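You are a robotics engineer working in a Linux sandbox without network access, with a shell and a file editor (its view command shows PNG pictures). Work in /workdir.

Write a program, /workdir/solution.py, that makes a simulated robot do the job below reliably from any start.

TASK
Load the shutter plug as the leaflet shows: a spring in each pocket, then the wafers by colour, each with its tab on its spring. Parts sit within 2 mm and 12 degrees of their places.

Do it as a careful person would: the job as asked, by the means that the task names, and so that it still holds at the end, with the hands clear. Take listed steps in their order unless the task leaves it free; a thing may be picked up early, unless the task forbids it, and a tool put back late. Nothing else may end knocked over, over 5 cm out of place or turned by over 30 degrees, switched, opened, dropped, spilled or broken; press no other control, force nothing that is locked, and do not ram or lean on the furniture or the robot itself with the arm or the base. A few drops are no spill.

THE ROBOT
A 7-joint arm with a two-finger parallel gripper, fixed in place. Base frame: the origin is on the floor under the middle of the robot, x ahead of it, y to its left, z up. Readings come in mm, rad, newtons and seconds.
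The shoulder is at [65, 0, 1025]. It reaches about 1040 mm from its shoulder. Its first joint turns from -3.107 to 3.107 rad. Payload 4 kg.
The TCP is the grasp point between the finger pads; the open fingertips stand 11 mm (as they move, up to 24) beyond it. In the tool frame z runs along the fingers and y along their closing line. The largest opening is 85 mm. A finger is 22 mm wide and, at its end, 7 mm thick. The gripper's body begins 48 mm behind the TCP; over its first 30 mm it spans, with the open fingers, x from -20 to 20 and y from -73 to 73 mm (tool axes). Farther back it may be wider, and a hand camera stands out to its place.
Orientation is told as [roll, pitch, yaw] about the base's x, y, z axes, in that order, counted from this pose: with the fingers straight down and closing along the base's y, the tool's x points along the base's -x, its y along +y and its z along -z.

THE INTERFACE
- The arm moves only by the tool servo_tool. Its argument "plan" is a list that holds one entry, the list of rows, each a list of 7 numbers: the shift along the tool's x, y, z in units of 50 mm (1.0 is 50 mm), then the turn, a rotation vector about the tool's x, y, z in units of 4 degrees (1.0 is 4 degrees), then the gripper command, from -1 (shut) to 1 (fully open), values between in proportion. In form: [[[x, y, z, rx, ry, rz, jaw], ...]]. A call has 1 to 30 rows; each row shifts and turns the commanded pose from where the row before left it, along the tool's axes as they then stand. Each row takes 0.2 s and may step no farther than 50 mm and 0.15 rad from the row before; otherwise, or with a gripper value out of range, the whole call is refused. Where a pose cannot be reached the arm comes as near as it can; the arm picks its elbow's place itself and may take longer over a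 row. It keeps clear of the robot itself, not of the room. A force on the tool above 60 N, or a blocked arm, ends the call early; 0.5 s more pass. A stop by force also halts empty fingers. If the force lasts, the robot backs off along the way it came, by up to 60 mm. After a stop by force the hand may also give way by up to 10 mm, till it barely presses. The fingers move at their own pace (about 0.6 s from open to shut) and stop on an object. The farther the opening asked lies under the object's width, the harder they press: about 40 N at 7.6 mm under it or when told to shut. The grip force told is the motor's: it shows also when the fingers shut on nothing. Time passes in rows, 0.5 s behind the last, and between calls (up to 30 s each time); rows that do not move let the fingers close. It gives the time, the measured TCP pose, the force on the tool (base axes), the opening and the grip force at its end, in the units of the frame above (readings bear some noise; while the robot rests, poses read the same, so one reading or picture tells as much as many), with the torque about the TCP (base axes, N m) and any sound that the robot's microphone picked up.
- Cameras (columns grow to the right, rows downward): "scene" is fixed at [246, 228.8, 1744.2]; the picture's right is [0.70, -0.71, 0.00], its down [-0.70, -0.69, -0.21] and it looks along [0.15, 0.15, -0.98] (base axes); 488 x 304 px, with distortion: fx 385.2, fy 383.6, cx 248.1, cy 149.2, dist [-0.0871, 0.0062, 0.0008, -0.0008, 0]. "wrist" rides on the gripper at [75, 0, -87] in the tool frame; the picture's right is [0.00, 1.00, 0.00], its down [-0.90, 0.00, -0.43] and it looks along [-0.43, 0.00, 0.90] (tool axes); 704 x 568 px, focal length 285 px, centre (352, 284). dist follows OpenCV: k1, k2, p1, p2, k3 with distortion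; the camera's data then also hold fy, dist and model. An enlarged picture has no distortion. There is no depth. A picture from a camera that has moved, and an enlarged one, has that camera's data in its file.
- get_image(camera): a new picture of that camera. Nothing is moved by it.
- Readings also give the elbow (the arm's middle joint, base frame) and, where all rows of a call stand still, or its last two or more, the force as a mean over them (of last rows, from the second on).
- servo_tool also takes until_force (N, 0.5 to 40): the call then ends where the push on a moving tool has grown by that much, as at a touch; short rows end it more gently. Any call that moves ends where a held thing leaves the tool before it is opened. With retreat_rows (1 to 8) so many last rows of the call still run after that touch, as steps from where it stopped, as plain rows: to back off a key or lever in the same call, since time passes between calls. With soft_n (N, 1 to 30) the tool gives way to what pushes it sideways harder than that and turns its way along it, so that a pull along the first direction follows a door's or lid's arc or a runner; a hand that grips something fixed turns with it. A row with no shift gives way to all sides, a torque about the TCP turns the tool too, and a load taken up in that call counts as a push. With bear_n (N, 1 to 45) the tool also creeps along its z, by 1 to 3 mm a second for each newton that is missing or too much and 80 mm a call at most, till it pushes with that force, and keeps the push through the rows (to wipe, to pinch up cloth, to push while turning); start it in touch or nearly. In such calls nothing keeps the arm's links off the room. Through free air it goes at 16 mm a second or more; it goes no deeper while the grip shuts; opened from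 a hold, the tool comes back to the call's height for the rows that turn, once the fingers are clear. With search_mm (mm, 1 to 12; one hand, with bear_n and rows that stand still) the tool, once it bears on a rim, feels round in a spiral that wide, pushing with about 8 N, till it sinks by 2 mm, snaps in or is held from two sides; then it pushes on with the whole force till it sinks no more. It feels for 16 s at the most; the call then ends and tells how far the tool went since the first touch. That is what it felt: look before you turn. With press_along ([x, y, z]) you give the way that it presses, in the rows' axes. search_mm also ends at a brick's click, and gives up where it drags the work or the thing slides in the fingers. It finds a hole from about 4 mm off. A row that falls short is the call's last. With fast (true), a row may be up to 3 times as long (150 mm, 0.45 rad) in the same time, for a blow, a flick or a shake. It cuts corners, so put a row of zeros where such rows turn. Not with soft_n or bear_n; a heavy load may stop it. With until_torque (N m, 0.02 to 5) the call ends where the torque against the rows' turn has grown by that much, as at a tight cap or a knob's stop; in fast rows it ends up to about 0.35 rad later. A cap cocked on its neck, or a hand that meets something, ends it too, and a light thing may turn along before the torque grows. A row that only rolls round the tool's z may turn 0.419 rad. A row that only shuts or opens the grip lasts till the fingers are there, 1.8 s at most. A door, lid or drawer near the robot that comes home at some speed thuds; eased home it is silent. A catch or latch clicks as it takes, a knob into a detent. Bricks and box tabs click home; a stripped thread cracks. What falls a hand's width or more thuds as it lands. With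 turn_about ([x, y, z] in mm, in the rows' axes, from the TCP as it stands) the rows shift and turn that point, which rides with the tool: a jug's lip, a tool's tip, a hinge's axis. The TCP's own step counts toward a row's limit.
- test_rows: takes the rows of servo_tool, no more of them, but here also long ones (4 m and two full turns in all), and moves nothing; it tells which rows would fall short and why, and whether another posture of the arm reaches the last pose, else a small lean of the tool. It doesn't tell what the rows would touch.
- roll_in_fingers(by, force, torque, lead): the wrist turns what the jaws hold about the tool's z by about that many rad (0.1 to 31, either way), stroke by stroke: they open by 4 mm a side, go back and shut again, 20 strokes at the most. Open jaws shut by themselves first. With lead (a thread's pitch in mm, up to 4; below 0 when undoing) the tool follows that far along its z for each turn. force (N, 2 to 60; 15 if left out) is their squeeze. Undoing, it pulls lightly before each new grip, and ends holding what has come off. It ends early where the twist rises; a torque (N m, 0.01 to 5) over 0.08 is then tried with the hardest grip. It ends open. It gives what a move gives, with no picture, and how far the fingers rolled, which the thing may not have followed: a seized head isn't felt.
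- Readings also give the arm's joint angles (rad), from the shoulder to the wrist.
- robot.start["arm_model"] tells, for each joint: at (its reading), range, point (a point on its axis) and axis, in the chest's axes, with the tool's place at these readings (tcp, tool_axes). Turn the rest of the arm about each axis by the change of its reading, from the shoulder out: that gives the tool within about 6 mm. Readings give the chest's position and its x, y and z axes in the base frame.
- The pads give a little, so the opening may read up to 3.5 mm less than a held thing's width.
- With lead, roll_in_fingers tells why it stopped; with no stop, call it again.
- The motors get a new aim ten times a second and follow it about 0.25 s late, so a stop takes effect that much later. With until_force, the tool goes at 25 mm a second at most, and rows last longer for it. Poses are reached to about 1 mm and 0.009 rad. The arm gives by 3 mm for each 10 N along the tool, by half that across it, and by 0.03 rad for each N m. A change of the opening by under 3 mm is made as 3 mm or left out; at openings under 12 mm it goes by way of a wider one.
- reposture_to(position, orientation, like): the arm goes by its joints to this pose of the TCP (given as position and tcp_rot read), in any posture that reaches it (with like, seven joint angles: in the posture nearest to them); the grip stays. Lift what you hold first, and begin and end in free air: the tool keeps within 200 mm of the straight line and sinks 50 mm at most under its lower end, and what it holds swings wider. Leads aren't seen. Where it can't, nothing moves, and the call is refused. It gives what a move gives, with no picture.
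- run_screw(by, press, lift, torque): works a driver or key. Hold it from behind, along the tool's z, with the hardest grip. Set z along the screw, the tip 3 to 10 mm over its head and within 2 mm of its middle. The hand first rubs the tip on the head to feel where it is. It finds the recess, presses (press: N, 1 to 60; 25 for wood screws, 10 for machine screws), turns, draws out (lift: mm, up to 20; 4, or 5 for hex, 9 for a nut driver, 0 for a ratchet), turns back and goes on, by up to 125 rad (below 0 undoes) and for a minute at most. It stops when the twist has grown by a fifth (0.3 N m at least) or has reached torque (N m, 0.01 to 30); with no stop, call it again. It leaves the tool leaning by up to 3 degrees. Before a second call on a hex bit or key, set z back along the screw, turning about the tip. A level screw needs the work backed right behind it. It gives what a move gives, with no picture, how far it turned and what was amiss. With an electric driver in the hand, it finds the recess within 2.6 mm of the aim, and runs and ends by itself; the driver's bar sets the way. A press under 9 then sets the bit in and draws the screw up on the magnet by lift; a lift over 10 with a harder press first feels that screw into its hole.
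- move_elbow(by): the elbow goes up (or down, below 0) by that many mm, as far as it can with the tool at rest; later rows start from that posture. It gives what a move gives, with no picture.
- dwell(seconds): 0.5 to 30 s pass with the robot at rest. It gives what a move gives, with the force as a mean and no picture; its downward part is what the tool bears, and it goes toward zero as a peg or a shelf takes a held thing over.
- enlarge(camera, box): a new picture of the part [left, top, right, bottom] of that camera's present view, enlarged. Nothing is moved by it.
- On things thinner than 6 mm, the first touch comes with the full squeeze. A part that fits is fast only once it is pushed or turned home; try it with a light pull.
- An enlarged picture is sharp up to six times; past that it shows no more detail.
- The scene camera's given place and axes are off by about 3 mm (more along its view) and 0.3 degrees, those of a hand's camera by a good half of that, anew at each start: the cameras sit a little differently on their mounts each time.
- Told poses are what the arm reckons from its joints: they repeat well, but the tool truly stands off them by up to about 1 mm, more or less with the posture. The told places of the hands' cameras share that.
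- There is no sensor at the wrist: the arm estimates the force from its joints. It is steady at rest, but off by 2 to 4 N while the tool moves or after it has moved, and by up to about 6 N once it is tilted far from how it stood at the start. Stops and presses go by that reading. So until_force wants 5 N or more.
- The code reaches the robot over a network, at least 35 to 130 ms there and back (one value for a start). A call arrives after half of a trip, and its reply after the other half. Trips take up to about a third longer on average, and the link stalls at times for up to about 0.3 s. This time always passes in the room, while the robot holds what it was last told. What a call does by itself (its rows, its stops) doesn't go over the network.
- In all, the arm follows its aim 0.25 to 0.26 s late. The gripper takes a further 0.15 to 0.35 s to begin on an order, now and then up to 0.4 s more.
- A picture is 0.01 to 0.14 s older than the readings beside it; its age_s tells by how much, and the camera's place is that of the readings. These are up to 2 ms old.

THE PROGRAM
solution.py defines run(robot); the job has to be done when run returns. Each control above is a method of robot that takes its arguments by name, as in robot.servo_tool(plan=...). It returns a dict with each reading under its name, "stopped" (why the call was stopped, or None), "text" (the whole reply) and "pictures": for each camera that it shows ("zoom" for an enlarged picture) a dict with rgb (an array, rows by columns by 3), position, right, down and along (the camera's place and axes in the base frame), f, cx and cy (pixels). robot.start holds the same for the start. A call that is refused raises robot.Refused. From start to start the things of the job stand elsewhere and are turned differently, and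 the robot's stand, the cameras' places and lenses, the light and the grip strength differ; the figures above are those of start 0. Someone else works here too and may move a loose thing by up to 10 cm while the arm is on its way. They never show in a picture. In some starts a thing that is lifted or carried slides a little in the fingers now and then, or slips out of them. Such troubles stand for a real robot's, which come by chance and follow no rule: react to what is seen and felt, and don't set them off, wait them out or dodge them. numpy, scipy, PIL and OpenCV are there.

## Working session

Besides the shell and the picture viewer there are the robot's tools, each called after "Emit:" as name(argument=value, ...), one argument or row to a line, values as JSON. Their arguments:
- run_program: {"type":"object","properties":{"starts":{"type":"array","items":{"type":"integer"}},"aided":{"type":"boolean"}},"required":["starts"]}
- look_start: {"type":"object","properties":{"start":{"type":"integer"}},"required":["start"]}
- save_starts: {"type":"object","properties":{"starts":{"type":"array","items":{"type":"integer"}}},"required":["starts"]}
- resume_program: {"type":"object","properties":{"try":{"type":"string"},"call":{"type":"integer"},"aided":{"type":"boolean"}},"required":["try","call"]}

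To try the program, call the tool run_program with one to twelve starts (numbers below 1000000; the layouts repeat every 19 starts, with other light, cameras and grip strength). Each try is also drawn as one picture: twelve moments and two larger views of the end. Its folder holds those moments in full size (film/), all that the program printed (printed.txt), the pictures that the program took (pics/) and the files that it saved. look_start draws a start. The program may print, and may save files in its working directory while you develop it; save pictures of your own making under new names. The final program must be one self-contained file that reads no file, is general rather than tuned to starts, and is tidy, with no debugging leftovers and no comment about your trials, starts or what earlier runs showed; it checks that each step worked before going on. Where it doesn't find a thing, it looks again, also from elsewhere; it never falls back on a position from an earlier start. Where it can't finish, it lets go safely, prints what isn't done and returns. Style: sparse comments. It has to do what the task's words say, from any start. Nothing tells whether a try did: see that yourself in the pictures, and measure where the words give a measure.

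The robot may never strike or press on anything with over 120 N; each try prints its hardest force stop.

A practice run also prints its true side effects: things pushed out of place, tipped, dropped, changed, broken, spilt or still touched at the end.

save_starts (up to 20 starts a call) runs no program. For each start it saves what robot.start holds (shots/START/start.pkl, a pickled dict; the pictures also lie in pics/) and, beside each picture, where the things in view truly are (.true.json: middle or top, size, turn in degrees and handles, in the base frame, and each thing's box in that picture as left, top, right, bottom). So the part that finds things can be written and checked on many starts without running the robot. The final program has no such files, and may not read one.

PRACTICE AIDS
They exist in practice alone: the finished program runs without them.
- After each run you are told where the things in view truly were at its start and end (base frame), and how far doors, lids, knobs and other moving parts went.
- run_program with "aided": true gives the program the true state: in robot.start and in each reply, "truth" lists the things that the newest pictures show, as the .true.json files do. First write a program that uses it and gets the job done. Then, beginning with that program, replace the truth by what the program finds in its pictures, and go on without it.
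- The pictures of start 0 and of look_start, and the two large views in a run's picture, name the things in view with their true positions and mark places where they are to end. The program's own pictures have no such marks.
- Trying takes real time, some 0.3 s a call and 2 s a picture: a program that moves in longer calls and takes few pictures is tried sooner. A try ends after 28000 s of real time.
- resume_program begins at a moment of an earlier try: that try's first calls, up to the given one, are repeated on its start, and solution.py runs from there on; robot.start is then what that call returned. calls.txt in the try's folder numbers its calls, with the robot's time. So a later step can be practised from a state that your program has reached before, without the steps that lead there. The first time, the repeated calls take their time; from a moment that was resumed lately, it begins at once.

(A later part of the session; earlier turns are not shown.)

View /tmp/a.png

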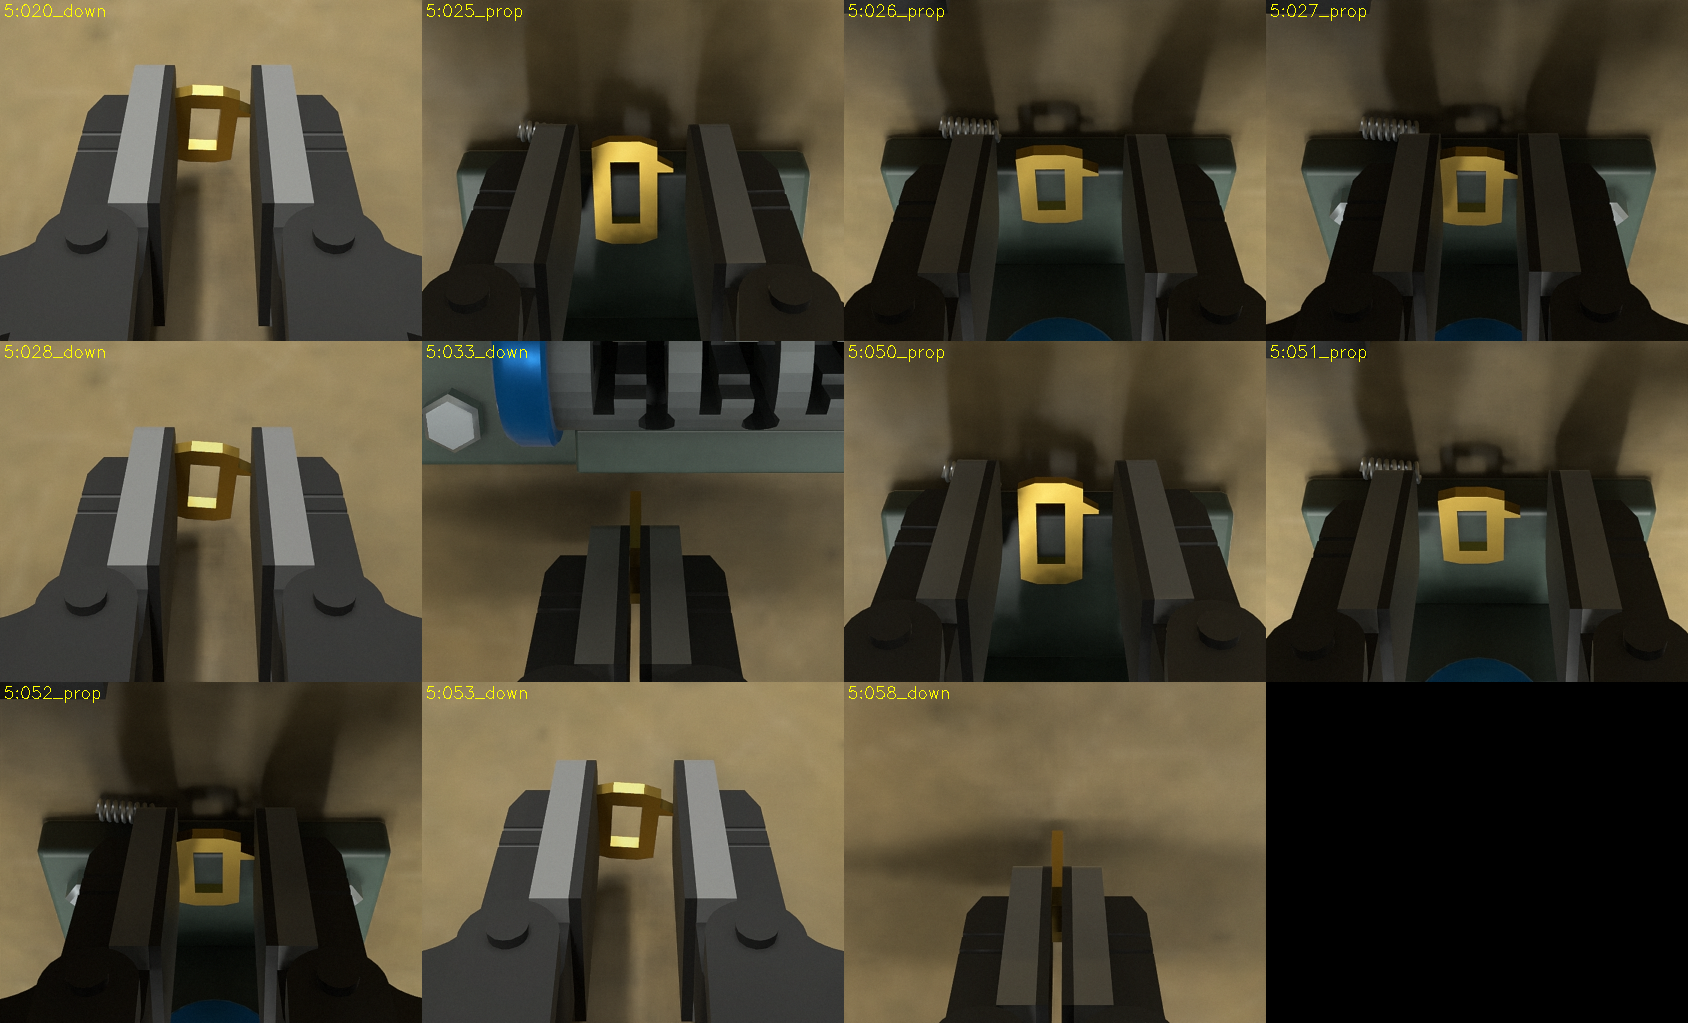

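```bash
cd /workdir && ls && cat build.sh && wc -l src/*.py && cat src/d_job.py
```

```text
__pycache__
build.sh
dv.py
fit0.py
ld.py
lib0.py
lib1.py
mont.py
mounts.pkl
pics
plot.py
runs
see.py
shots
sm.sh
solution.py
src
src_026
src_033
start0
sw.sh
t1.py
t2.py
t3.py
t5.py
t6.py
t7.py
t8.py
#!/bin/bash
cd /workdir
if [ "$1" = final ]; then cat src/a_head.py src/b_see.py src/c_arm.py src/d_job.py | grep -v '#D$' > solution.py
else cat src/a_head.py src/b_see.py src/c_arm.py src/d_job.py $1 src/z_dev.py > solution.py; fi
python3 -m py_compile solution.py && wc -l solution.py
  164 src/a_head.py
  413 src/b_see.py
  201 src/c_arm.py
  758 src/d_job.py
   24 src/x_drop.py
   30 src/x_grip.py
   17 src/x_lie.py
   28 src/x_prop.py
   46 src/x_sq.py
   74 src/x_test.py
   27 src/z_dev.py
 1782 total


CODE = ('copper', 'brass', 'steel', 'steel', 'copper', 'brass')
SPRING_ORDER = (0, 2, 4, 1, 3, 5)
BENCH, HIGH_LOOK, TILE_LOOK, CLOSE_LOOK = 740.0, 390.0, 250.0, 190.0
WAFER_SEAT, WAFER_GRIP, OVERHANG, PLATE = 13.0, 9, 7.5, np.array([55, 31.5])
AJAR, LEAN, CORNER = 14.0, 68.2, np.array([-11.0, 0, TIP])
TILES = ((-100, 20), (-260, 20), (-260, -100), (-100, -100), (-100, -170), (60, -170), (60, -90), (-260, -170),
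         (60, 20), (-400, 20), (-400, -100), (-260, 130), (220, -90), (220, 20), (220, -170))


def lean_for(point):
    """How far the hand has to lean outward to reach a point on the bench."""
    for lean in (0, 10, 20):
        R = down(azimuth(point) + 180, lean)
        if stretch(point - R @ [-8, 0, TIP + 15], R) < REACH + 4:
            return lean
    return 30


class Unfinished(Exception):
    """The job cannot go on."""


class Job:
    def __init__(self, robot):
        self.robot, self.arm = robot, Arm(robot)
        self.bench, self.rack, self.metals, self.seated = BENCH, None, {}, set()
        self.chance, self.misses = np.random.default_rng(0), 0
        self.held, self.missed, self.felt, self.open = np.array([0, 0, TIP + 4]), None, set(), list(range(6))

    def place(self, x, y, z):
        return self.plug + rz(self.yaw) @ [x, y, z]

    def move(self, point, offset, yaw, lean=0.0):
        """Takes a point of the tool over everything on the bench to the given place."""
        leaning = lean or self.arm.R[2, 2] > -0.99
        self.arm.go(point - down(yaw, lean) @ offset, yaw, lean, self.bench + (130 if leaning else 100))

    def look_down(self, point, height, yaw, width=118, aside=(0, 0)):
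        camera = np.append(point[:2], self.bench + height) + down(yaw)[:, :2] @ aside
        tool, out = camera - down(yaw) @ self.arm.mount, rz(self.yaw)[:, 1]
        tool += max(NEAREST - (tool - SHOULDER) @ out, 0) * out
        self.move(within_reach(tool, down(yaw)), np.zeros(3), yaw)
        return self.arm.look(point if width else None, width)

    def overview(self, x=0, y=70):
        tag('over')  #D
        view = self.look_down(self.place(x, y, 0), HIGH_LOOK, self.yaw - 90, None)
        return view, Map(view, self.place(0, 0, -AXIS_HEIGHT), self.yaw, (420, 260), 1.5)

    def find_plug(self):
        arm, scene = self.arm, self.robot.get_image(camera='scene')['pictures']['scene']
        middle = scene['position'] + scene['along'] * (BENCH - scene['position'][2]) / scene['along'][2]
        middle[2] = BENCH + 300
        heading = azimuth(middle)
        arm.unwind()
        arm.jaw = -1.0
        for x, y in ((70, 0), (120, 60), (120, -60), (-100, 0), (0, 200), (0, -200)):
            arm.go(within_reach(middle + rz(heading) @ [x, y, 0], FLIP), heading - 180)
            if arm.jaw < 0:
                mount, share = find_mount(arm.zoom([11, 0, 10], 118))
                log('mount', mount, share)  #D
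                if share < 0.9:
                    continue
                arm.mount = mount
                arm.grip(85)
            for ring in blue_spots(arm.look(), BENCH)[:4]:
                view = arm.look(ring)
                self.plug, self.yaw, share = fit_plug(view, *rough_plug(view, ring), 12)
                log('plug', self.plug, self.yaw, share)  #D
                if share > 0.6:
                    self.neutral = plug_grey(view, self.plug, self.yaw)
                    return
        raise Unfinished('the plug was not found')

    def measure_plug(self, yaw, reach=45):
        """Fits the plug from close by, with the hand turned as it will work there."""
        fits = []
        self.move(self.place(0, 0, 40), [10, 0, TIP], yaw)
        for height in (36, 24):
            self.arm.go(self.place(0, 0, height) - self.arm.R @ [10, 0, TIP])
            tag('plug')  #D
            view = self.arm.look(self.place(0, 0, 10))
            fits.append(fit_plug(view, self.plug, self.yaw, reach, self.open))
            log('fit', fits[-1])  #D
        fits = [fit for fit in fits if fit[2] > 0.55]
        if not fits:
            raise Missed('the plug is not where it was')
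        self.plug, self.yaw = np.mean([fit[0] for fit in fits], axis=0), np.mean([fit[1] for fit in fits])
        self.bench = self.plug[2] - AXIS_HEIGHT

    def follow_plug(self, view):
        plug, _, share = fit_plug(view, self.plug, self.yaw, 0, self.open, self.open, 20.0)
        log('follow', (plug - self.plug) @ rz(self.yaw), share)  #D
        if share > 0.55:
            self.plug[:2] = plug[:2]

    def learn_bench(self):
        _, flat = self.overview()
        self.wood = Wood(flat.rgb[flat.away(self.place(0, -60, 0)) < 130], self.neutral)
        self.leaflet_room = room_map(flat, leaflet_area(flat, self.wood))
        self.front = front_edge(flat)
        self.ledge = self.place(-PLATE[0], 0, 8 - AXIS_HEIGHT)
        log('front', self.front)  #D

    def on_bench(self, point):
        return (point - self.plug) @ rz(self.yaw)[:, 1] > self.front + 8 and self.leaflet_room(point)[0] > 0

    def search_for(self, sign, apart, tiles):
        """Begins the search for a new kind of part."""
        self.sign, self.apart, self.tiles, self.rounds = sign, apart, list(tiles), 0
        self.spots, self.awkward, self.dismissed = [], [], []

    def survey(self, point):
        """Notes the places round a point that may hold a part of the kind that is being loaded."""
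        tag('tile')  #D
        view = self.look_down(point, TILE_LOOK, self.yaw - 90, 264)
        for spot in spots_in(view, self.bench, self.wood, self.sign, self.apart):
            log('spot', (spot - self.plug) @ rz(self.yaw))  #D
            known = any(np.linalg.norm((spot - other)[:2]) < 10 for other in self.spots + self.awkward + self.dismissed)
            if not known and self.on_bench(spot) and not self.on_cradle(view.lift(spot, self.plug[2] + 8)):
                self.spots.append(spot)

    def survey_on(self, what):
        """Surveys the next part of the bench; when all were seen it begins anew, from other places."""
        if self.tiles:
            point = self.place(*self.tiles.pop(0), -AXIS_HEIGHT)
            if self.leaflet_room(point)[0] > -60:
                self.survey(point)
            return
        self.rounds += 1
        if self.rounds > 3:
            raise Unfinished(f'no {what} was found')
        self.tiles = [(x + 30 * self.rounds, y - 20 * self.rounds) for x, y in TILES]
        self.dismissed, self.rack = [], None

    def on_cradle(self, points):
        return (abs((points - self.place(6.5, 0, 0)) @ rz(self.yaw)[:, :2]) < [35.5, 18]).all(-1)

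    def sight_spring(self, spot):
        """Finds a spring from above: (view, point, yaw, floor), or None."""
        self.arm.jaw = jaw_for(AJAR)
        floor = np.append(spot[:2], self.bench)
        tag('sight')  #D
        view = self.look_down(floor, CLOSE_LOOK, self.yaw - 90)
        found = spring_at(view, floor, 11, self.wood)
        if found is None:
            return None
        point, yaw = found
        if self.wood.other(Map(view, point, 0, 12, 0.4)).mean() > 0.45:
            tag('sight2')  #D
            aside = self.look_down(point, CLOSE_LOOK, self.yaw - 90, aside=(0, 35))
            again = spring_at(aside, np.append(point[:2], self.bench), 11, self.wood)
            if again:
                rise = height_of(view, point, aside, again[0]) - point[2]
                log('rise', rise)  #D
                if 4 < rise < 45:
                    return view, view.lift(point, point[2] + rise), yaw, self.bench + rise
        return view, point, yaw, self.bench

    def best_grip(self, view, point, floor, grips):
        """Of the grips (yaw, the part's x in the tool, half the hand's width), the one with most room, and that room."""
        flat = Map(view, np.append(point[:2], floor), 0, 40, 0.25)
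        things = self.on_cradle(flat.points)
        if floor == self.bench:
            things |= flat.wider_than(self.wood.other(flat), 6)
        for spot in self.spots + self.awkward:
            things |= (flat.away(spot) < 4) & (np.linalg.norm((spot - point)[:2]) > 7)
        room = room_map(flat, things & (flat.away(point) > 3))
        rated = []
        for yaw, x, half in grips:
            hand = np.array([(u - x, v, 0) for u in range(-11, 12, 2) for v in np.linspace(-half, half, 15)])
            if self.leaflet_room(point + down(yaw) @ [100 - x, 0, 0])[0] > -25:
                rated.append((min(room(point + hand @ down(yaw).T).min(), 4), (yaw, x, half)))
        if not rated:
            raise Missed('the leaflet is in the way')
        return max(rated, key=lambda r: r[0] - 0.004 * abs(wrap(r[1][0] - self.yaw)) - 0.02 * abs(r[1][1])
                   + 0.4 * r[1][2])

    def free_place(self):
        """A clear place on the bench, and a yaw at which the hand can lean over there."""
        _, flat = self.overview(0, -20)
        things = flat.wider_than(self.wood.other(flat), 8) | (self.wood.metal(flat) > 0.8)
        for spot in self.spots + self.awkward:
            things |= flat.away(spot) < 4
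        room = room_map(flat, things | ~flat.seen)
        hand = np.array([(u, v, 0) for u in range(-170, 21, 10) for v in (-20, 0, 20)])
        places = [(self.place(x, y, -AXIS_HEIGHT), self.yaw + turn) for x in range(-160, 161, 20)
                  for y in np.arange(self.front + 45, -50, 15) for turn in (0, 180)]
        places = [(point, yaw) for point, yaw in places
                  if stretch(point - down(yaw, LEAN) @ CORNER, down(yaw, LEAN)) < REACH - 5]
        return max(places, key=lambda place: min(room(place[0] + hand @ down(place[1]).T).min(), 30)
                   - 0.03 * np.linalg.norm(place[0] - self.place(0, -90, -AXIS_HEIGHT)))

    def check_hold(self, width, slack=0.8):
        if abs(self.arm.gap - width) > slack:
            raise Missed('the fingers do not hold the part')

    def take_standing(self, view, top, floor, lean=0.0):
        """Takes up a standing spring by its top; gives its foot's place in the tool."""
        arm, foot = self.arm, top - SPRING_TOP * UP
        yaws = azimuth(top) + np.arange(165, 196, 3) if lean else self.yaw + np.arange(0, 360, 3)
        room, (yaw, _, _) = self.best_grip(view, top, floor, [(yaw, 7.5, 15) for yaw in yaws])
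        log('grip', room, yaw, lean)  #D
        back = 4 if room < 2.5 else 0
        offset = np.array([np.clip(8.5 - room, 7.5, 9.3) + back, 0, TIP + 6.5 - SPRING_TOP])
        up = -down(yaw, lean)[:, 2]
        self.move(top + 20 * up, offset, yaw, lean)
        arm.align(offset, top + 16 * up)
        if not arm.lower(6, 10):
            raise Missed('something is in the way of the fingers')
        if back:
            arm.shift(back, 0, 0)
        held = self.held = arm.R.T @ (foot - arm.p) * [1, 0, 1]
        arm.grip(0)
        log('held', held, arm.gap)  #D
        self.check_hold(4.0)
        arm.shift(0, 0, -15, 5, 0)
        return held

    def set_down(self, place, held, yaw, lean=0.0, over=True):
        """Sets what is held on the bench, with the tool's point held at that place, and lets go."""
        arm, R = self.arm, down(yaw, lean)
        if over:
            self.move(place + 35 * UP, held, yaw, lean * (lean < 40))
        arm.go(place + 25 * UP - R @ held, yaw, lean)
        arm.go(place + 6 * UP - R @ held)
        tag('down'); arm.look(arm.at(held), 160)  #D
        arm.touch(np.round(-2.2 * R[2]), 30)
        log('set down', arm.at(held) - place)  #D
        arm.grip(arm.gap + 10)
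        arm.shift(0, 0, -25, 5)

    def lay_out(self, view, middle, yaw, floor, size, place, heading):
        """Moves a lying part of size (length, width) to a place, with its length along the hand's heading."""
        arm = self.arm
        grips = [(yaw + 90 * k, x * (size[k % 2] / 2 + 9), size[1 - k % 2] / 2 + 17)
                 for k in range(4) for x in (0, 0.4, -0.4, 0.75, -0.75)]
        room, (turn, x, half) = self.best_grip(view, middle, floor, grips)
        log('flat grip', room, turn - yaw, x, half)  #D
        width = 2 * half - 34
        held = self.held = np.array([x, 0, TIP])
        arm.jaw = jaw_for(max(width + 8, AJAR))
        under = np.append(middle[:2], floor)
        self.move(under + 18 * UP, held, turn)
        arm.align(held, under + 12 * UP)
        if not arm.lower(7):
            raise Missed('something is in the way of the fingers')
        arm.touch((0, 0, 2), 12)
        tag('flat'); arm.look(arm.at(held), 160)  #D
        arm.grip(max(width - 5, 0))
        log('flat held', arm.gap, arm.at(held) - under)  #D
        self.check_hold(width, 1.8)
        arm.shift(0, 0, -10, 3, 0)
        self.set_down(place, held, heading + turn - yaw)

    def take_by_corner(self, point, heading, width):
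        """Grips a lying part with the hand leaning far over, the fingers' lower corners at a point of the bench."""
        arm = self.arm
        arm.jaw = jaw_for(max(width + 8, AJAR))
        self.move(point + 25 * UP, CORNER, heading, LEAN)
        arm.align(CORNER, point + 12 * UP)
        arm.shift(-8, 0, 3)
        tag('corner'); arm.look(point, 118)  #D
        arm.touch((-2, 0, 1), 12)
        log('corner', (arm.at(CORNER) - point) @ down(heading))  #D
        tag('corner'); arm.look(point, 118)  #D
        arm.grip(max(width - 5, 0))
        tag('corner'); arm.look(point, 118)  #D
        log('corner held', arm.gap)  #D
        self.check_hold(width, 1.8)
        arm.shift(25, 0, -10, 4)

    def set_right(self, spot):
        """Stands a lying, raised or far spring on a clear part of the bench."""
        self.arm.unwind()
        place, heading = self.free_place()
        log('free', (place - self.plug) @ rz(self.yaw), heading)  #D
        found = self.sight_spring(spot)
        if found is None:
            return
        view, point, yaw, floor = found
        if yaw is None:
            lean = lean_for(point)
            self.set_down(place, self.take_standing(view, point, floor, lean), self.arm.yaw(), lean)
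        else:
            self.lay_out(view, point, yaw, floor, (11, 4), place, heading)
        self.spots.insert(0, place)
        found = yaw is not None and self.sight_spring(place)
        if not found or found[2] is None:
            return
        heading += (found[2] - heading + 90) % 180 - 90
< truncated lines 340-505 >
....arm.jaw = jaw_for(AJAR)
        near = np.append(spot[:2], self.bench + 15)
        tag('three', 3)  #D
        views = [self.look_down(near, CLOSE_LOOK, self.yaw - 90, 190, aside) for aside in ((0, 0), (85, 85), (85, -85))]
        seen = Outlines(views, near, self.bench, self.wood)
        for _ in range(3):
            seeds = seen.hull(12)
            if len(seeds) < 20:
                break
            middle, turn, share = seen.fit(seeds)
            log('pose', (middle - self.plug) @ rz(self.yaw) + [0, 0, 36], turn[2], share, len(seeds), metal_of(seen.colour(middle, turn), self.neutral))  #D
            if share < 0.72 or self.on_cradle(middle) and middle[2] > self.plug[2] - 8:
                break
            racked = turn[2, 1] > 0.94 and abs(middle[2] + 10.5 - self.bench - WAFER_TOP) < 2.2
            if not racked and metal_of(seen.colour(middle, turn), self.neutral) == metal:
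                return seen, middle, turn
            seen.erase(middle, turn)

    def things_round(self, seen, body):
        """Points on the tops of the things round a wafer."""
        flat = Map(seen.views[0], np.append(seen.near[:2], self.bench + RACK_HEIGHT), 0, 45, 1.0)
        plate = (abs((flat.points - self.plug) @ rz(self.yaw)[:, :2]) < PLATE + 4).all(-1)
        points = flat.points.copy()
        points[..., 2] = self.bench + np.select(
            [self.on_cradle(points), (abs((points - self.plug) @ rz(self.yaw)[:, :2]) < PLATE).all(-1),
             flat.wider_than(self.wood.other(flat), 12) & ~plate], [47, 8, RACK_HEIGHT])
        points = np.vstack([points.reshape(-1, 3), seen.solid])
        return points[cKDTree(body[:, :2]).query(points[:, :2])[0] > 2]

    def wafer_grip(self, things, body, yaw, x, faces):
        """Plans a grip from above with the wafer's middle at the tool's x: (depth, place of the tips, width)."""
        R = down(yaw)
        origin = body.mean(0) - x * R[:, 0]
        between = abs((body - origin) @ R[:, 0]) < 11
        if between.mean() < 0.3 or self.leaflet_room(origin + 100 * R[:, 0])[0] < -25:
            return -99, origin, 0
        body = body[between]
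        across = (body - origin) @ R[:, 1]
        origin, width = origin + (across.max() + across.min()) / 2 * R[:, 1], np.ptp(across)
        along, out = (abs((things - origin) @ R[:, :2]) - [11, max(width + 6, AJAR) / 2]).T
        # Above its tip a finger grows thicker.
        clear = things[:, 2] - np.where(out < 8.5, 0, 1.8 * out - 12)
        tips = max(clear[along < 1.5].max(initial=self.bench), body[:, 2].min(), body[:, 2].max() - 12)
        sides = [body] if faces else [body[across < across.min() + 1], body[across > across.max() - 1]]
        return min(side[:, 2].max() for side in sides) - tips, np.append(origin[:2], tips), width

    def best_wafer_grip(self, things, body, turn):
        """(depth, place of the tips, width, yaw, whether by the faces) of the best grip on a loose wafer."""
        grips = []
        for axis, square, skew, x in product((0, 2), (-90, 90), (0, 15, -15), (-12, -8, -4, 0, 4, 8, 12)):
            if abs(turn[2, axis]) < 0.75 and (axis or not skew):
                yaw = bearing(turn[:, axis]) + square + skew
                depth, tips, width = self.wafer_grip(things, body, yaw, x, axis == 2)
                merit = (3 * np.clip(depth, -9, 0) + min(depth, 8) / 4 + axis / 2 + turn[:, 1] @ down(yaw)[:, 0] / 2
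                         - abs(x + 4) / 12 - abs(skew) / 15 + self.chance.uniform(0, 0.2 * self.misses))
                grips.append((merit, depth, tips, width, yaw, axis == 2))
        return max(grips, key=lambda grip: grip[0])[1:]

    def drag_wafer(self, things, body):
        """Draws a wafer away from what keeps the fingers from it, with the shut fingertips pressed on it."""
        arm, top = self.arm, np.append(body.mean(0)[:2], body[:, 2].max())
        walls = (things[things[:, 2] > top[2] - 1] - top) * [1, 1, 0]
        if not len(walls):
            raise Missed('the fingers have no room at the wafer')
        away = -unit((walls / (walls ** 2).sum(1, keepdims=True) ** 2).sum(0))
        side = 1 if self.leaflet_room(top - 100 * away)[0] > -25 else -1
        arm.jaw = -1.0
        self.move(top + 30 * UP, [8 * side, 0, TIP], bearing(side * away))
        for _ in range(5):
            arm.touch((0, 0, 2), arm.at([0, 0, TIP])[2] - top[2] + 6)
            if arm.at([0, 0, TIP])[2] < top[2] + 2:
                break
            arm.shift(-2 * side, 0, -3)
        tag('drag'); arm.look(top, 160)  #D
        log('drag', away @ rz(self.yaw), arm.at([0, 0, TIP]) - top)  #D
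        arm.shift(0, 0, 1)
        arm.shift(-20 * side, 0, 0, 2)
        tag('drag'); arm.look(top, 160)  #D
        arm.shift(0, 0, -15, 5)
        return top + 12 * away

    def regrip_flat(self, middle, side):
        """Lays a wafer that is held flat on the cradle's plate, its top overhanging, and takes it anew aslant.

        Its top lies toward that side of the tool's x. Gives its lower end's place in the tool.
        """
        arm, along = self.arm, rz(self.yaw)[:, 0]
        on_edge = [middle + side * (11 - OVERHANG), 0, TIP]
        self.move(self.ledge + 14 * UP, on_edge, self.yaw + 90 - 90 * side)
        arm.align(on_edge, self.ledge + 6 * UP)
        arm.touch((0, 0, 2), 12)
        log('laid', (arm.at(on_edge) - self.ledge) @ rz(self.yaw), arm.gap)  #D
        foot = arm.at(on_edge) + (22 - OVERHANG) * along + UP
        arm.grip(22)
        tag('prop'); arm.look(self.ledge, 160)  #D
        on_edge = [9.5 - OVERHANG, 0, TIP]
        self.move(self.ledge + 14 * UP, on_edge, self.yaw, LEAN - 90)
        arm.align(on_edge, self.ledge + 6 * UP)
        arm.touch((1, 0, 2), 12)
        tag('prop'); arm.look(self.ledge, 160)  #D
        arm.grip(9)
        log('regrip', (arm.at(on_edge) - self.ledge) @ rz(self.yaw), arm.gap)  #D
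        tag('prop'); arm.look(self.ledge, 160)  #D
        self.check_hold(14.0, 1.5)
        foot = arm.R.T @ (foot - arm.p) * [1, 0, 1]
        arm.shift(-4, 0, -10)
        return foot

    def shift_wafer(self, things, body, turn, place, heading):
        """Brings a loose wafer one step nearer to standing free; gives its new place."""
        arm = self.arm
        depth, tips, width, yaw, faces = self.best_wafer_grip(things, body, turn)
        log('shift', depth, tips - body.mean(0), width, yaw, faces)  #D
        if depth < -1:
            return self.drag_wafer(things, body)
        arm.jaw = jaw_for(max(width + 6, AJAR))
        over = np.append(tips[:2], body[:, 2].max() + 4)
        self.move(over + 6 * UP, [0, 0, TIP], yaw)
        arm.align([0, 0, TIP], over)
        arm.touch((0, 0, 2), over[2] - tips[2] + 4, False)
        tag('flat'); arm.look(body.mean(0), 160)  #D
        top, body = turn[:, 1] @ arm.R, (body - arm.p) @ arm.R
        middle = (body[:, 0].max() + body[:, 0].min()) / 2
        self.held = np.array([middle, 0, max(body[:, 2].max(), TIP)])
        arm.grip(max(width - 5, 0))
        tilt = np.degrees(np.arctan2(top[0], -top[2]))
        log('flat held', arm.gap, arm.at([0, 0, TIP]) - tips, 'tilt', tilt, middle)  #D
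        if not max(width - 5, 0) + 1.2 < arm.gap < 16 or arm.shift(0, 0, -8)[2] < -5:
            arm.grip(arm.gap + 10)
            raise Missed('the fingers do not hold the wafer')
        if not faces and abs(abs(tilt) - 90) < 10 and abs(middle) < 6:
            foot, lean = self.regrip_flat(middle, np.sign(tilt)), LEAN
        else:
            lean = min(tilt, LEAN) if -35 < tilt < (110 if faces else 50) else LEAN if abs(tilt) > 135 else 0
            up = down(heading, lean)[2]
            lowest = min((body @ up).min(), CORNER @ up, CORNER * [-1, 1, 1] @ up)
            foot = (body.mean(0) + up * (lowest - body.mean(0) @ up)) * [1, 0, 1]
        self.set_down(place, foot, heading, lean)
        return place

    def loose_wafer(self, spot, slot):
        """(top, direction of the tab) once the slot's wafer at this spot stands ready to be taken, or None."""
        free = None
        for _ in range(10):
            self.arm.unwind()
            found = self.sight_wafer(spot, CODE[slot])
            if found is None:
                if free:
                    self.survey(spot)
                return None
            seen, middle, turn = found
            body = WAFER @ turn.T + middle
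            things = self.things_round(seen, body)
            self.spots = []
            if turn[2, 1] > 0.985:
                if self.wafer_grip(things, body, bearing(-side_of(slot) * turn[:, 0]), 4, True)[0] > WAFER_GRIP:
                    return middle + 11 * turn[:, 1], turn[:, 0]
            free = free or self.free_place()
            spot = self.shift_wafer(things, body, turn, *free)
        raise Missed('the wafer does not stand up')

    def fetch_wafer(self, slot):
        """Takes up the slot's wafer by its faces; gives the place of its lower end in the tool."""
        arm, offset = self.arm, np.array([4.0, 0, TIP - WAFER_GRIP])
        found, stale = None, self.rack is not None
        while found is None:
            loose = bool(self.spots)
            if loose:
                self.dismissed.append(self.spots.pop(0))
                found = self.loose_wafer(self.dismissed[-1], slot)
            else:
                found = self.racked_wafer(CODE[slot])
                if found is None and stale:
                    self.rack, stale = None, False
                elif found is None:
                    self.survey_on(f'{CODE[slot]} wafer')
        self.dismissed = []
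        top, tab = found
        self.move(top + (WAFER_GRIP + 9) * UP, offset, bearing(-side_of(slot) * tab))
        if not loose:
            tag('pre')  #D
            seen, share = wafer_from_side(arm.look(top), top, arm.R, 24)
            log('side', (seen - top) @ arm.R, share)  #D
            if share < 0.5 or np.linalg.norm(seen - top) > 1.8:
                raise Missed('the wafer is not where it was')
            top = seen
        arm.align(offset, top + (WAFER_GRIP + 4) * UP)
        if not arm.lower(7, WAFER_GRIP - 3):
            raise Missed('something is in the way of the fingers')
        held = self.held = arm.R.T @ (top - 22 * UP - arm.p) * [1, 0, 1]
        arm.grip(0)
        log('held', held, arm.gap)  #D
        self.check_hold(2.0)
        arm.shift(0, 0, -15, 3, 0)
        return held

    def seat_wafer(self, slot, held):
        """Sets the wafer's end into its slot, as far as the fingers clear the others, and lets it down."""
        arm = self.arm
        goal = lambda: self.place((slot - 2.5) * PITCH, 0, 17.5)
        self.move(goal() + 8 * UP, held, self.yaw - 90)
        self.check_hold(2.0)
        tag('wheld')  #D
        self.follow_plug(arm.look(self.place((slot - 2.5) * PITCH, 0, 10)))
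        for across, along in ((0, 0), (0.6, 0), (-0.6, 0), (0, 0.5), (0, -0.5), (1.2, 0), (-1.2, 0)):
            arm.align(held + [across, along, 0], goal())
            log('slot', slot, across, along, (arm.at(held) - self.plug) @ rz(self.yaw))  #D
            if arm.lower(4, 3, 3, 3) and arm.lower(round(self.tips_over_seat() - 1.5)):
                log('release', (arm.at(held) - self.plug) @ rz(self.yaw))  #D
                tag('wrel'); arm.look(self.place((slot - 2.5) * PITCH, 0, 10))  #D
                arm.grip(AJAR)
                arm.shift(0, 0, -16, 4)
                return self.press_down(slot)
            log('blocked at', (arm.at(held) - self.plug) @ rz(self.yaw))  #D
            arm.shift(0, 0, -round((goal()[2] - arm.at(held)[2]) + 2))
            tag('wblock'); arm.look(self.place((slot - 2.5) * PITCH, 0, 10))  #D
            self.check_hold(2.0)
        raise Missed('the wafer does not go into its slot')

    def tips_over_seat(self):
        return self.arm.at([0, 0, TIP])[2] - self.plug[2] - WAFER_SEAT

    def press_down(self, slot):
        """Brings the shut fingertips down to where a seated wafer's top is, in case it has stuck on its way."""
        arm = self.arm
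        tag('wcheck'); arm.look(arm.at([4, 0, 40]))  #D
        arm.grip(0)
        for _ in range(3):
            way = round(self.tips_over_seat() - 0.3)
            if way < 1 or arm.lower(*[3] * (way // 3), *[1] * (way % 3)):
                break
            log('stuck', self.tips_over_seat())  #D
            arm.shift(0, 0, -3)
        log('pressed', self.tips_over_seat())  #D
        stuck = self.tips_over_seat() > 1.6
        arm.shift(0, 0, -20, 5, 0)
        if stuck:
            return self.pull_wafer(slot)
        self.seated.add(slot)
        self.open = [other for other in self.open if other != slot]

    def pull_wafer(self, slot):
        """Takes out a wafer that is not right in its slot and stands it on the bench."""
        arm, offset = self.arm, np.array([0, 0, TIP])
        top = self.place((slot - 2.5) * PITCH, 0, WAFER_SEAT)
        place, heading = self.free_place()
        arm.grip(9)
        self.move(top + 26 * UP, offset, self.yaw - 90)
        arm.align(offset, top + 20 * UP)
        arm.touch((0, 0, 2), 24)
        self.held = offset + [0, 0, 20]
        arm.grip(0)
        log('pulled', arm.gap, self.tips_over_seat())  #D
        self.check_hold(2.0)
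        arm.shift(0, 0, -30, 3, 0)
        self.set_down(place, self.held, heading)
        self.survey(place)

    def next_wafer(self):
        """Loads one more wafer, or takes out one that is wrong; False when all are in."""
        tag('slots')  #D
        view, plug, yaw = self.inspect(self.yaw - 90)
        states = slot_states(view, plug, yaw, plug_grey(view, plug, yaw))
        log('tabs', states)  #D
        self.open = [slot for slot in range(6) if states[slot] is None]
        self.seated -= set(self.open)
        for slot in range(6):
            if states[slot] not in (None, (CODE[slot], True)):
                self.pull_wafer(slot)
                return True
            if states[slot] and slot not in self.seated:
                self.move(self.place((slot - 2.5) * PITCH, 0, 32), [4, 0, TIP], self.yaw - 90)
                self.press_down(slot)
                return True
        if self.open:
            self.seat_wafer(self.open[0], self.fetch_wafer(self.open[0]))
        return None in states

    def work(self):
        self.find_plug()
        self.measure_plug(self.yaw)
        self.learn_bench()
        self.search_for(glints, 10, TILES)
        self.repeat(self.next_spring, 'springs')
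        self.measure_plug(self.yaw - 90, 20)
        self.search_for(patches, 16, sorted(TILES, key=lambda tile: np.hypot(tile[0] - 100, tile[1] + 60)))
        self.repeat(self.next_wafer, 'wafers')
        self.move(self.place(0, 0, 40), [10, 0, TIP], self.yaw); tag('end'); self.arm.look(self.place(0, 0, 10))  #D


def run(robot):
    job = Job(robot)
    try:
        job.work()
    except (Missed, Unfinished) as problem:
        print('Not done:', problem)
    try:
        job.arm.go(job.arm.p + 100 * UP)
    except Missed:
        pass
```

```bash
cd /workdir && cat src/c_arm.py src/z_dev.py && cat sm.sh sw.sh
```

```text
SHOULDER, HAND, REACH = np.array([65.0, 0, 1025]), 309.5, 722.0
NEAREST, READY = 275.0, [380, 300, 1040]


def azimuth(point):
    return bearing(point - [60, 0, 0])


def bearing(direction):
    return np.degrees(np.arctan2(direction[1], direction[0]))


def stretch(p, R):
    """How far the wrist is from the shoulder, with the tool at this pose."""
    return np.linalg.norm(p - HAND * R[:, 2] - SHOULDER)


def within_reach(p, R, reach=REACH):
    """The place p, drawn in toward the robot as far as the arm needs."""
    wrist = p - HAND * R[:, 2] - SHOULDER
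    excess = np.hypot(*wrist[:2]) - np.sqrt(reach ** 2 - wrist[2] ** 2)
    return p - max(excess, 0) * unit(wrist * [1, 1, 0])


def jaw_for(gap):
    return gap / 42.5 - 1


class Missed(Exception):
    """A step did not work; it may be tried again."""


class Arm:
    """Moves the tool, keeps track of the commanded pose and takes pictures."""

    def __init__(self, robot):
        self.robot, self.mount, self.jaw = robot, CAM_AT, 1.0
        self.read(robot.start, sync=True)
        self.wide = robot.get_image(camera='wrist')['pictures']['wrist']

    def read(self, reply, sync=False):
        self.reply, self.gap = reply, reply['finger_gap']
        self.p = np.array(reply['position'], float)
        self.R = Rot.from_euler('xyz', reply['tcp_rot']).as_matrix() @ FLIP
        if sync or reply['stopped']:
            self.aim_p, self.aim_R = self.p.copy(), self.R.copy()

    def at(self, offset):
        return self.p + self.R @ np.asarray(offset, float)

    def yaw(self):
        return np.degrees(np.arctan2(-self.aim_R[0, 1], self.aim_R[1, 1]))

    def row(self, shift=(0, 0, 0), turn=(0, 0, 0)):
        shift, turn = np.round(shift, 1), np.round(turn, 1)
        self.aim_p = self.aim_p + self.aim_R @ shift
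        self.aim_R = self.aim_R @ Rot.from_rotvec(turn, degrees=True).as_matrix()
        return [float(v) for v in (*(shift / 50), *(turn / 4), self.jaw)]

    def send(self, rows, hold=2):
        rows = rows + [self.row()] * hold
        for k in range(0, len(rows), 30):
            self.read(self.robot.servo_tool(plan=[rows[k:k + 30]]))
            if self.reply['stopped']:
                raise Missed(self.reply['stopped'])

    def path(self, p, yaw=None, lean=0.0):
        p0, R0 = self.aim_p, self.aim_R
        turn, tilt = 0.0, np.zeros(3)
        if yaw is not None:
            # Turn the way round that keeps the last joint in its range.
            wrist = np.degrees(self.reply['joint angles'][6]) - 180 + azimuth(p0)
            now = wrist + wrap(self.yaw() - wrist)
            turn = azimuth(p) - 180 + wrap(yaw - azimuth(p) + 180) - now
            tilt = Rot.from_matrix(R0.T @ down(now, lean)).as_rotvec(degrees=True)
        count = int(np.ceil(max(1, np.linalg.norm(p - p0) / 45, np.hypot(turn, np.linalg.norm(tilt)) / 8)))
        rows = []
        for f in np.arange(1, count + 1) / count:
            R = rz(turn * f) @ R0 @ Rot.from_rotvec(tilt * f, degrees=True).as_matrix()
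            rows.append(self.row(self.aim_R.T @ (p0 + (p - p0) * f - self.aim_p),
                                 Rot.from_matrix(self.aim_R.T @ R).as_rotvec(degrees=True)))
        return rows

    def go(self, p, yaw=None, lean=0.0, over=None):
        """Moves through free air: straight, or up, across at no less than the height over, and down."""
        p, rows = np.asarray(p, float), []
        if over is not None:
            top = max(over, min(p[2], over + 170))
            if top - self.aim_p[2] > 2:
                rows += self.path(within_reach(np.append(self.aim_p[:2], top), self.aim_R)) + [self.row()]
            if top - p[2] > 2:
                rows += self.path(within_reach(np.append(p[:2], top), down(yaw, lean)), yaw, lean) + [self.row()]
                yaw = None
        for _ in range(3):
            self.send(rows + self.path(p, yaw, lean), 2)
            rows = []
            if self.astray():
                self.send([], 5)
            if self.astray():
                log('astray', self.p, self.aim_p, self.reply['joint angles'], self.reply['contact_force'])  #D
                if np.linalg.norm(self.reply['contact_force']) > 10:
                    self.send(self.path(self.p))
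                self.read(self.reply, sync=True)
                raise Missed('the arm did not get there')
            off = self.R.T @ (self.p - self.aim_p)
            twist = Rot.from_matrix(self.aim_R.T @ self.R).as_rotvec()
            self.aim_p = self.aim_p + self.R @ (off - off.clip(-0.5, 0.5))
            self.aim_R = self.aim_R @ Rot.from_rotvec(twist - twist.clip(-0.0045, 0.0045)).as_matrix()
            if np.linalg.norm(self.p - p) < 1.6:
                break

    def astray(self):
        return np.linalg.norm(self.p - self.aim_p) > 4 or Rot.from_matrix(self.aim_R.T @ self.R).magnitude() > 0.03

    def shift(self, x, y, z, step=3, hold=2):
        """A slow move by whole millimetres along the tool's axes; gives how far it fell short."""
        before, way = self.p, np.array([x, y, z], float)
        count = int(np.ceil(abs(way).max() / step))
        marks = np.round(way * np.arange(count + 1)[:, None] / count)
        self.send([self.row(d) for d in np.diff(marks, axis=0)], hold)
        return way - self.R.T @ (self.p - before)

    def align(self, offset, goal):
        """Brings a point of the tool to the goal, level with it to a tenth of a millimetre.

        The motors take whole millimetres, so the rest is made by a short rise with the tool tilted.
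        """
        before = self.p
        self.send([self.row((0.5, 0.5, 0.5))], 3)
        rows = [self.row(np.where(self.R.T @ (self.p - before) > 0.5, 0.2, -0.2))]
        for _ in range(3):
            miss = self.R.T @ (goal - self.at(offset))
            if not rows and abs(miss[:2]).max() < 0.25 and abs(miss[2]) < 0.75:
                break
            whole = np.round(miss)
            tilt = np.round(2 * np.degrees((miss - whole)[:2] / 10)) / 2
            turn = np.array([tilt[1], -tilt[0], 0])
            rows += [self.row((0, 0, -4)), self.row(turn=turn), self.row((0, 0, -10)), self.row(turn=-turn),
                     self.row(whole * [1, 1, 0]), self.row((0, 0, 10)), self.row((0, 0, 4 + whole[2]))]
            self.send(rows, 3)
            rows = []
        self.aim_p = self.p.copy()

    def lower(self, *steps):
        """Goes on along the fingers step by step; False as soon as something holds the tool up."""
        short = 0.0
        for step in steps:
            short += self.shift(0, 0, step)[2]
            log('lower', step, round(short, 1), self.p, self.reply['contact_force'])  #D
            if short > 1.3:
                return False
        return True

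    def touch(self, step, most, needed=True):
        """Goes on by equal steps, most mm at most, till something holds the tool up; it stays in light touch."""
        short, length = 0.0, np.linalg.norm(step)
        for _ in range(int(most / length)):
            short += self.shift(*step) @ step / length
            log('touch', round(short, 1), self.p, self.reply['contact_force'])  #D
            if short > 1.2:
                return self.send([self.row(-np.round(np.multiply(step, (short - 1.2) / length)))])
        if needed:
            raise Missed('nothing was touched')

    def rise(self, z):
        """Goes up toward this height, as far as the arm can."""
        self.send(self.path(within_reach(np.append(self.aim_p[:2], max(self.p[2], z)), self.aim_R, REACH + 10)), 4)
        self.read(self.reply, sync=self.astray())

    def unwind(self):
        """Brings the elbow back up if it has swung to the side."""
        if abs(self.reply['joint angles'][2]) > 0.7:
            self.rise(READY[2])
            if self.p[2] < READY[2] - 150:
                raise Missed('the arm does not rise')
            try:
                self.read(self.robot.reposture_to(position=READY, orientation=[0, 0, -1.57],
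                                                  like=[0.75, 0.3, 0, 1.5, 0, 1.35, 0.8]), sync=True)
            except self.robot.Refused:
                pass

    def grip(self, gap):
        self.jaw = jaw_for(gap)
        self.send([], 6)

    def look(self, point=None, width=118):
        """A picture from the hand camera; with a point, enlarged round it."""
        if point is None:
            pic = self.robot.get_image(camera='wrist')['pictures']['wrist']
        else:
            pic = self.zoom(self.R.T @ (point - self.p), width)
        return View(pic, self.at(self.mount), self.R @ CAM_AXES)

    def zoom(self, offset, width):
        size = np.array(self.wide['rgb'].shape[1::-1])
        box = np.round(width * size / size[0])
        corner = np.clip(np.round(View(self.wide, self.mount, CAM_AXES).px(offset) - box / 2), 0, size - box)
        reply = self.robot.enlarge(camera='wrist', box=[int(v) for v in (*corner, *(corner + box))])
        return reply['pictures']['zoom']


import sys, pickle, traceback, time
_tag = ['v']; _n = [0]
def tag(t, n=1): _tag[:] = [t] * n + ['v']
def log(*a): print(*a)
_zoom, _look, _run = Arm.zoom, Arm.look, run
def _look2(self, *a, **k):
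    v = _look(self, *a, **k); _n[0] += 1
    name = _tag.pop(0) if _tag[0] != 'v' else sys._getframe(1).f_code.co_name
    name = f'v{_n[0]:03d}_{name}'
    cv2.imwrite(name + '.png', v.rgb[..., ::-1].astype(np.uint8))
    pickle.dump(dict(f=v.f[0], cx=v.c[0] + .5, cy=v.c[1] + .5, at=v.at, axes=v.axes, p=self.p, R=self.R, mount=self.mount, gap=self.gap), open(name + '.pkl', 'wb'))
    print(f'      [{name} t={self.reply["t"]}]')
    return v
Arm.look = _look2
_read = Arm.read
def _read2(self, reply, sync=False):
    _read(self, reply, sync)
    if reply['stopped']: print('   STOP', reply['t'], reply['stopped'], reply['position'], reply['finger_gap'])
Arm.read = _read2
def run(robot):
    out = sys.stdout; sys.stdout = open('log.txt', 'w', buffering=1); np.set_printoptions(suppress=True, precision=2, linewidth=200, legacy='1.25')
    t0 = time.time()
    try: _run(robot)
    except Exception: traceback.print_exc(file=sys.stdout); out.write('CRASH\n')
    print('real time', time.time() - t0); sys.stdout = out
#!/bin/bash
for d in /workdir/runs/$1_start*; do echo "== ${d##*/}"; grep -E "MISSED|astray|blocked|stuck|Not done|Error|rise|real|^free|perched|^corner held|^flat held" $d/log.txt | cut -c1-170; grep -E "^tabs|^pockets" $d/log.txt | tail -1; grep "^pressed" $d/log.txt | awk '{printf "%.1f ", $2}'; echo; done
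#!/bin/bash
for d in /workdir/runs/$1_start${2:-*}; do echo "=== ${d##*/}"; grep -E "^(DROPPED|GOT|KNOCKED|drag|laid|regrip|SEATED|MISSED|pose|shift|flat held|corner held|set down|stuck|pressed|pulled|blocked|Not done|Traceback|.*Error|astray|release|real)" $d/log.txt | cut -c1-${3:-130} | sed -E 's/([0-9]\.[0-9]{2})[0-9]+/\1/g'; done
```

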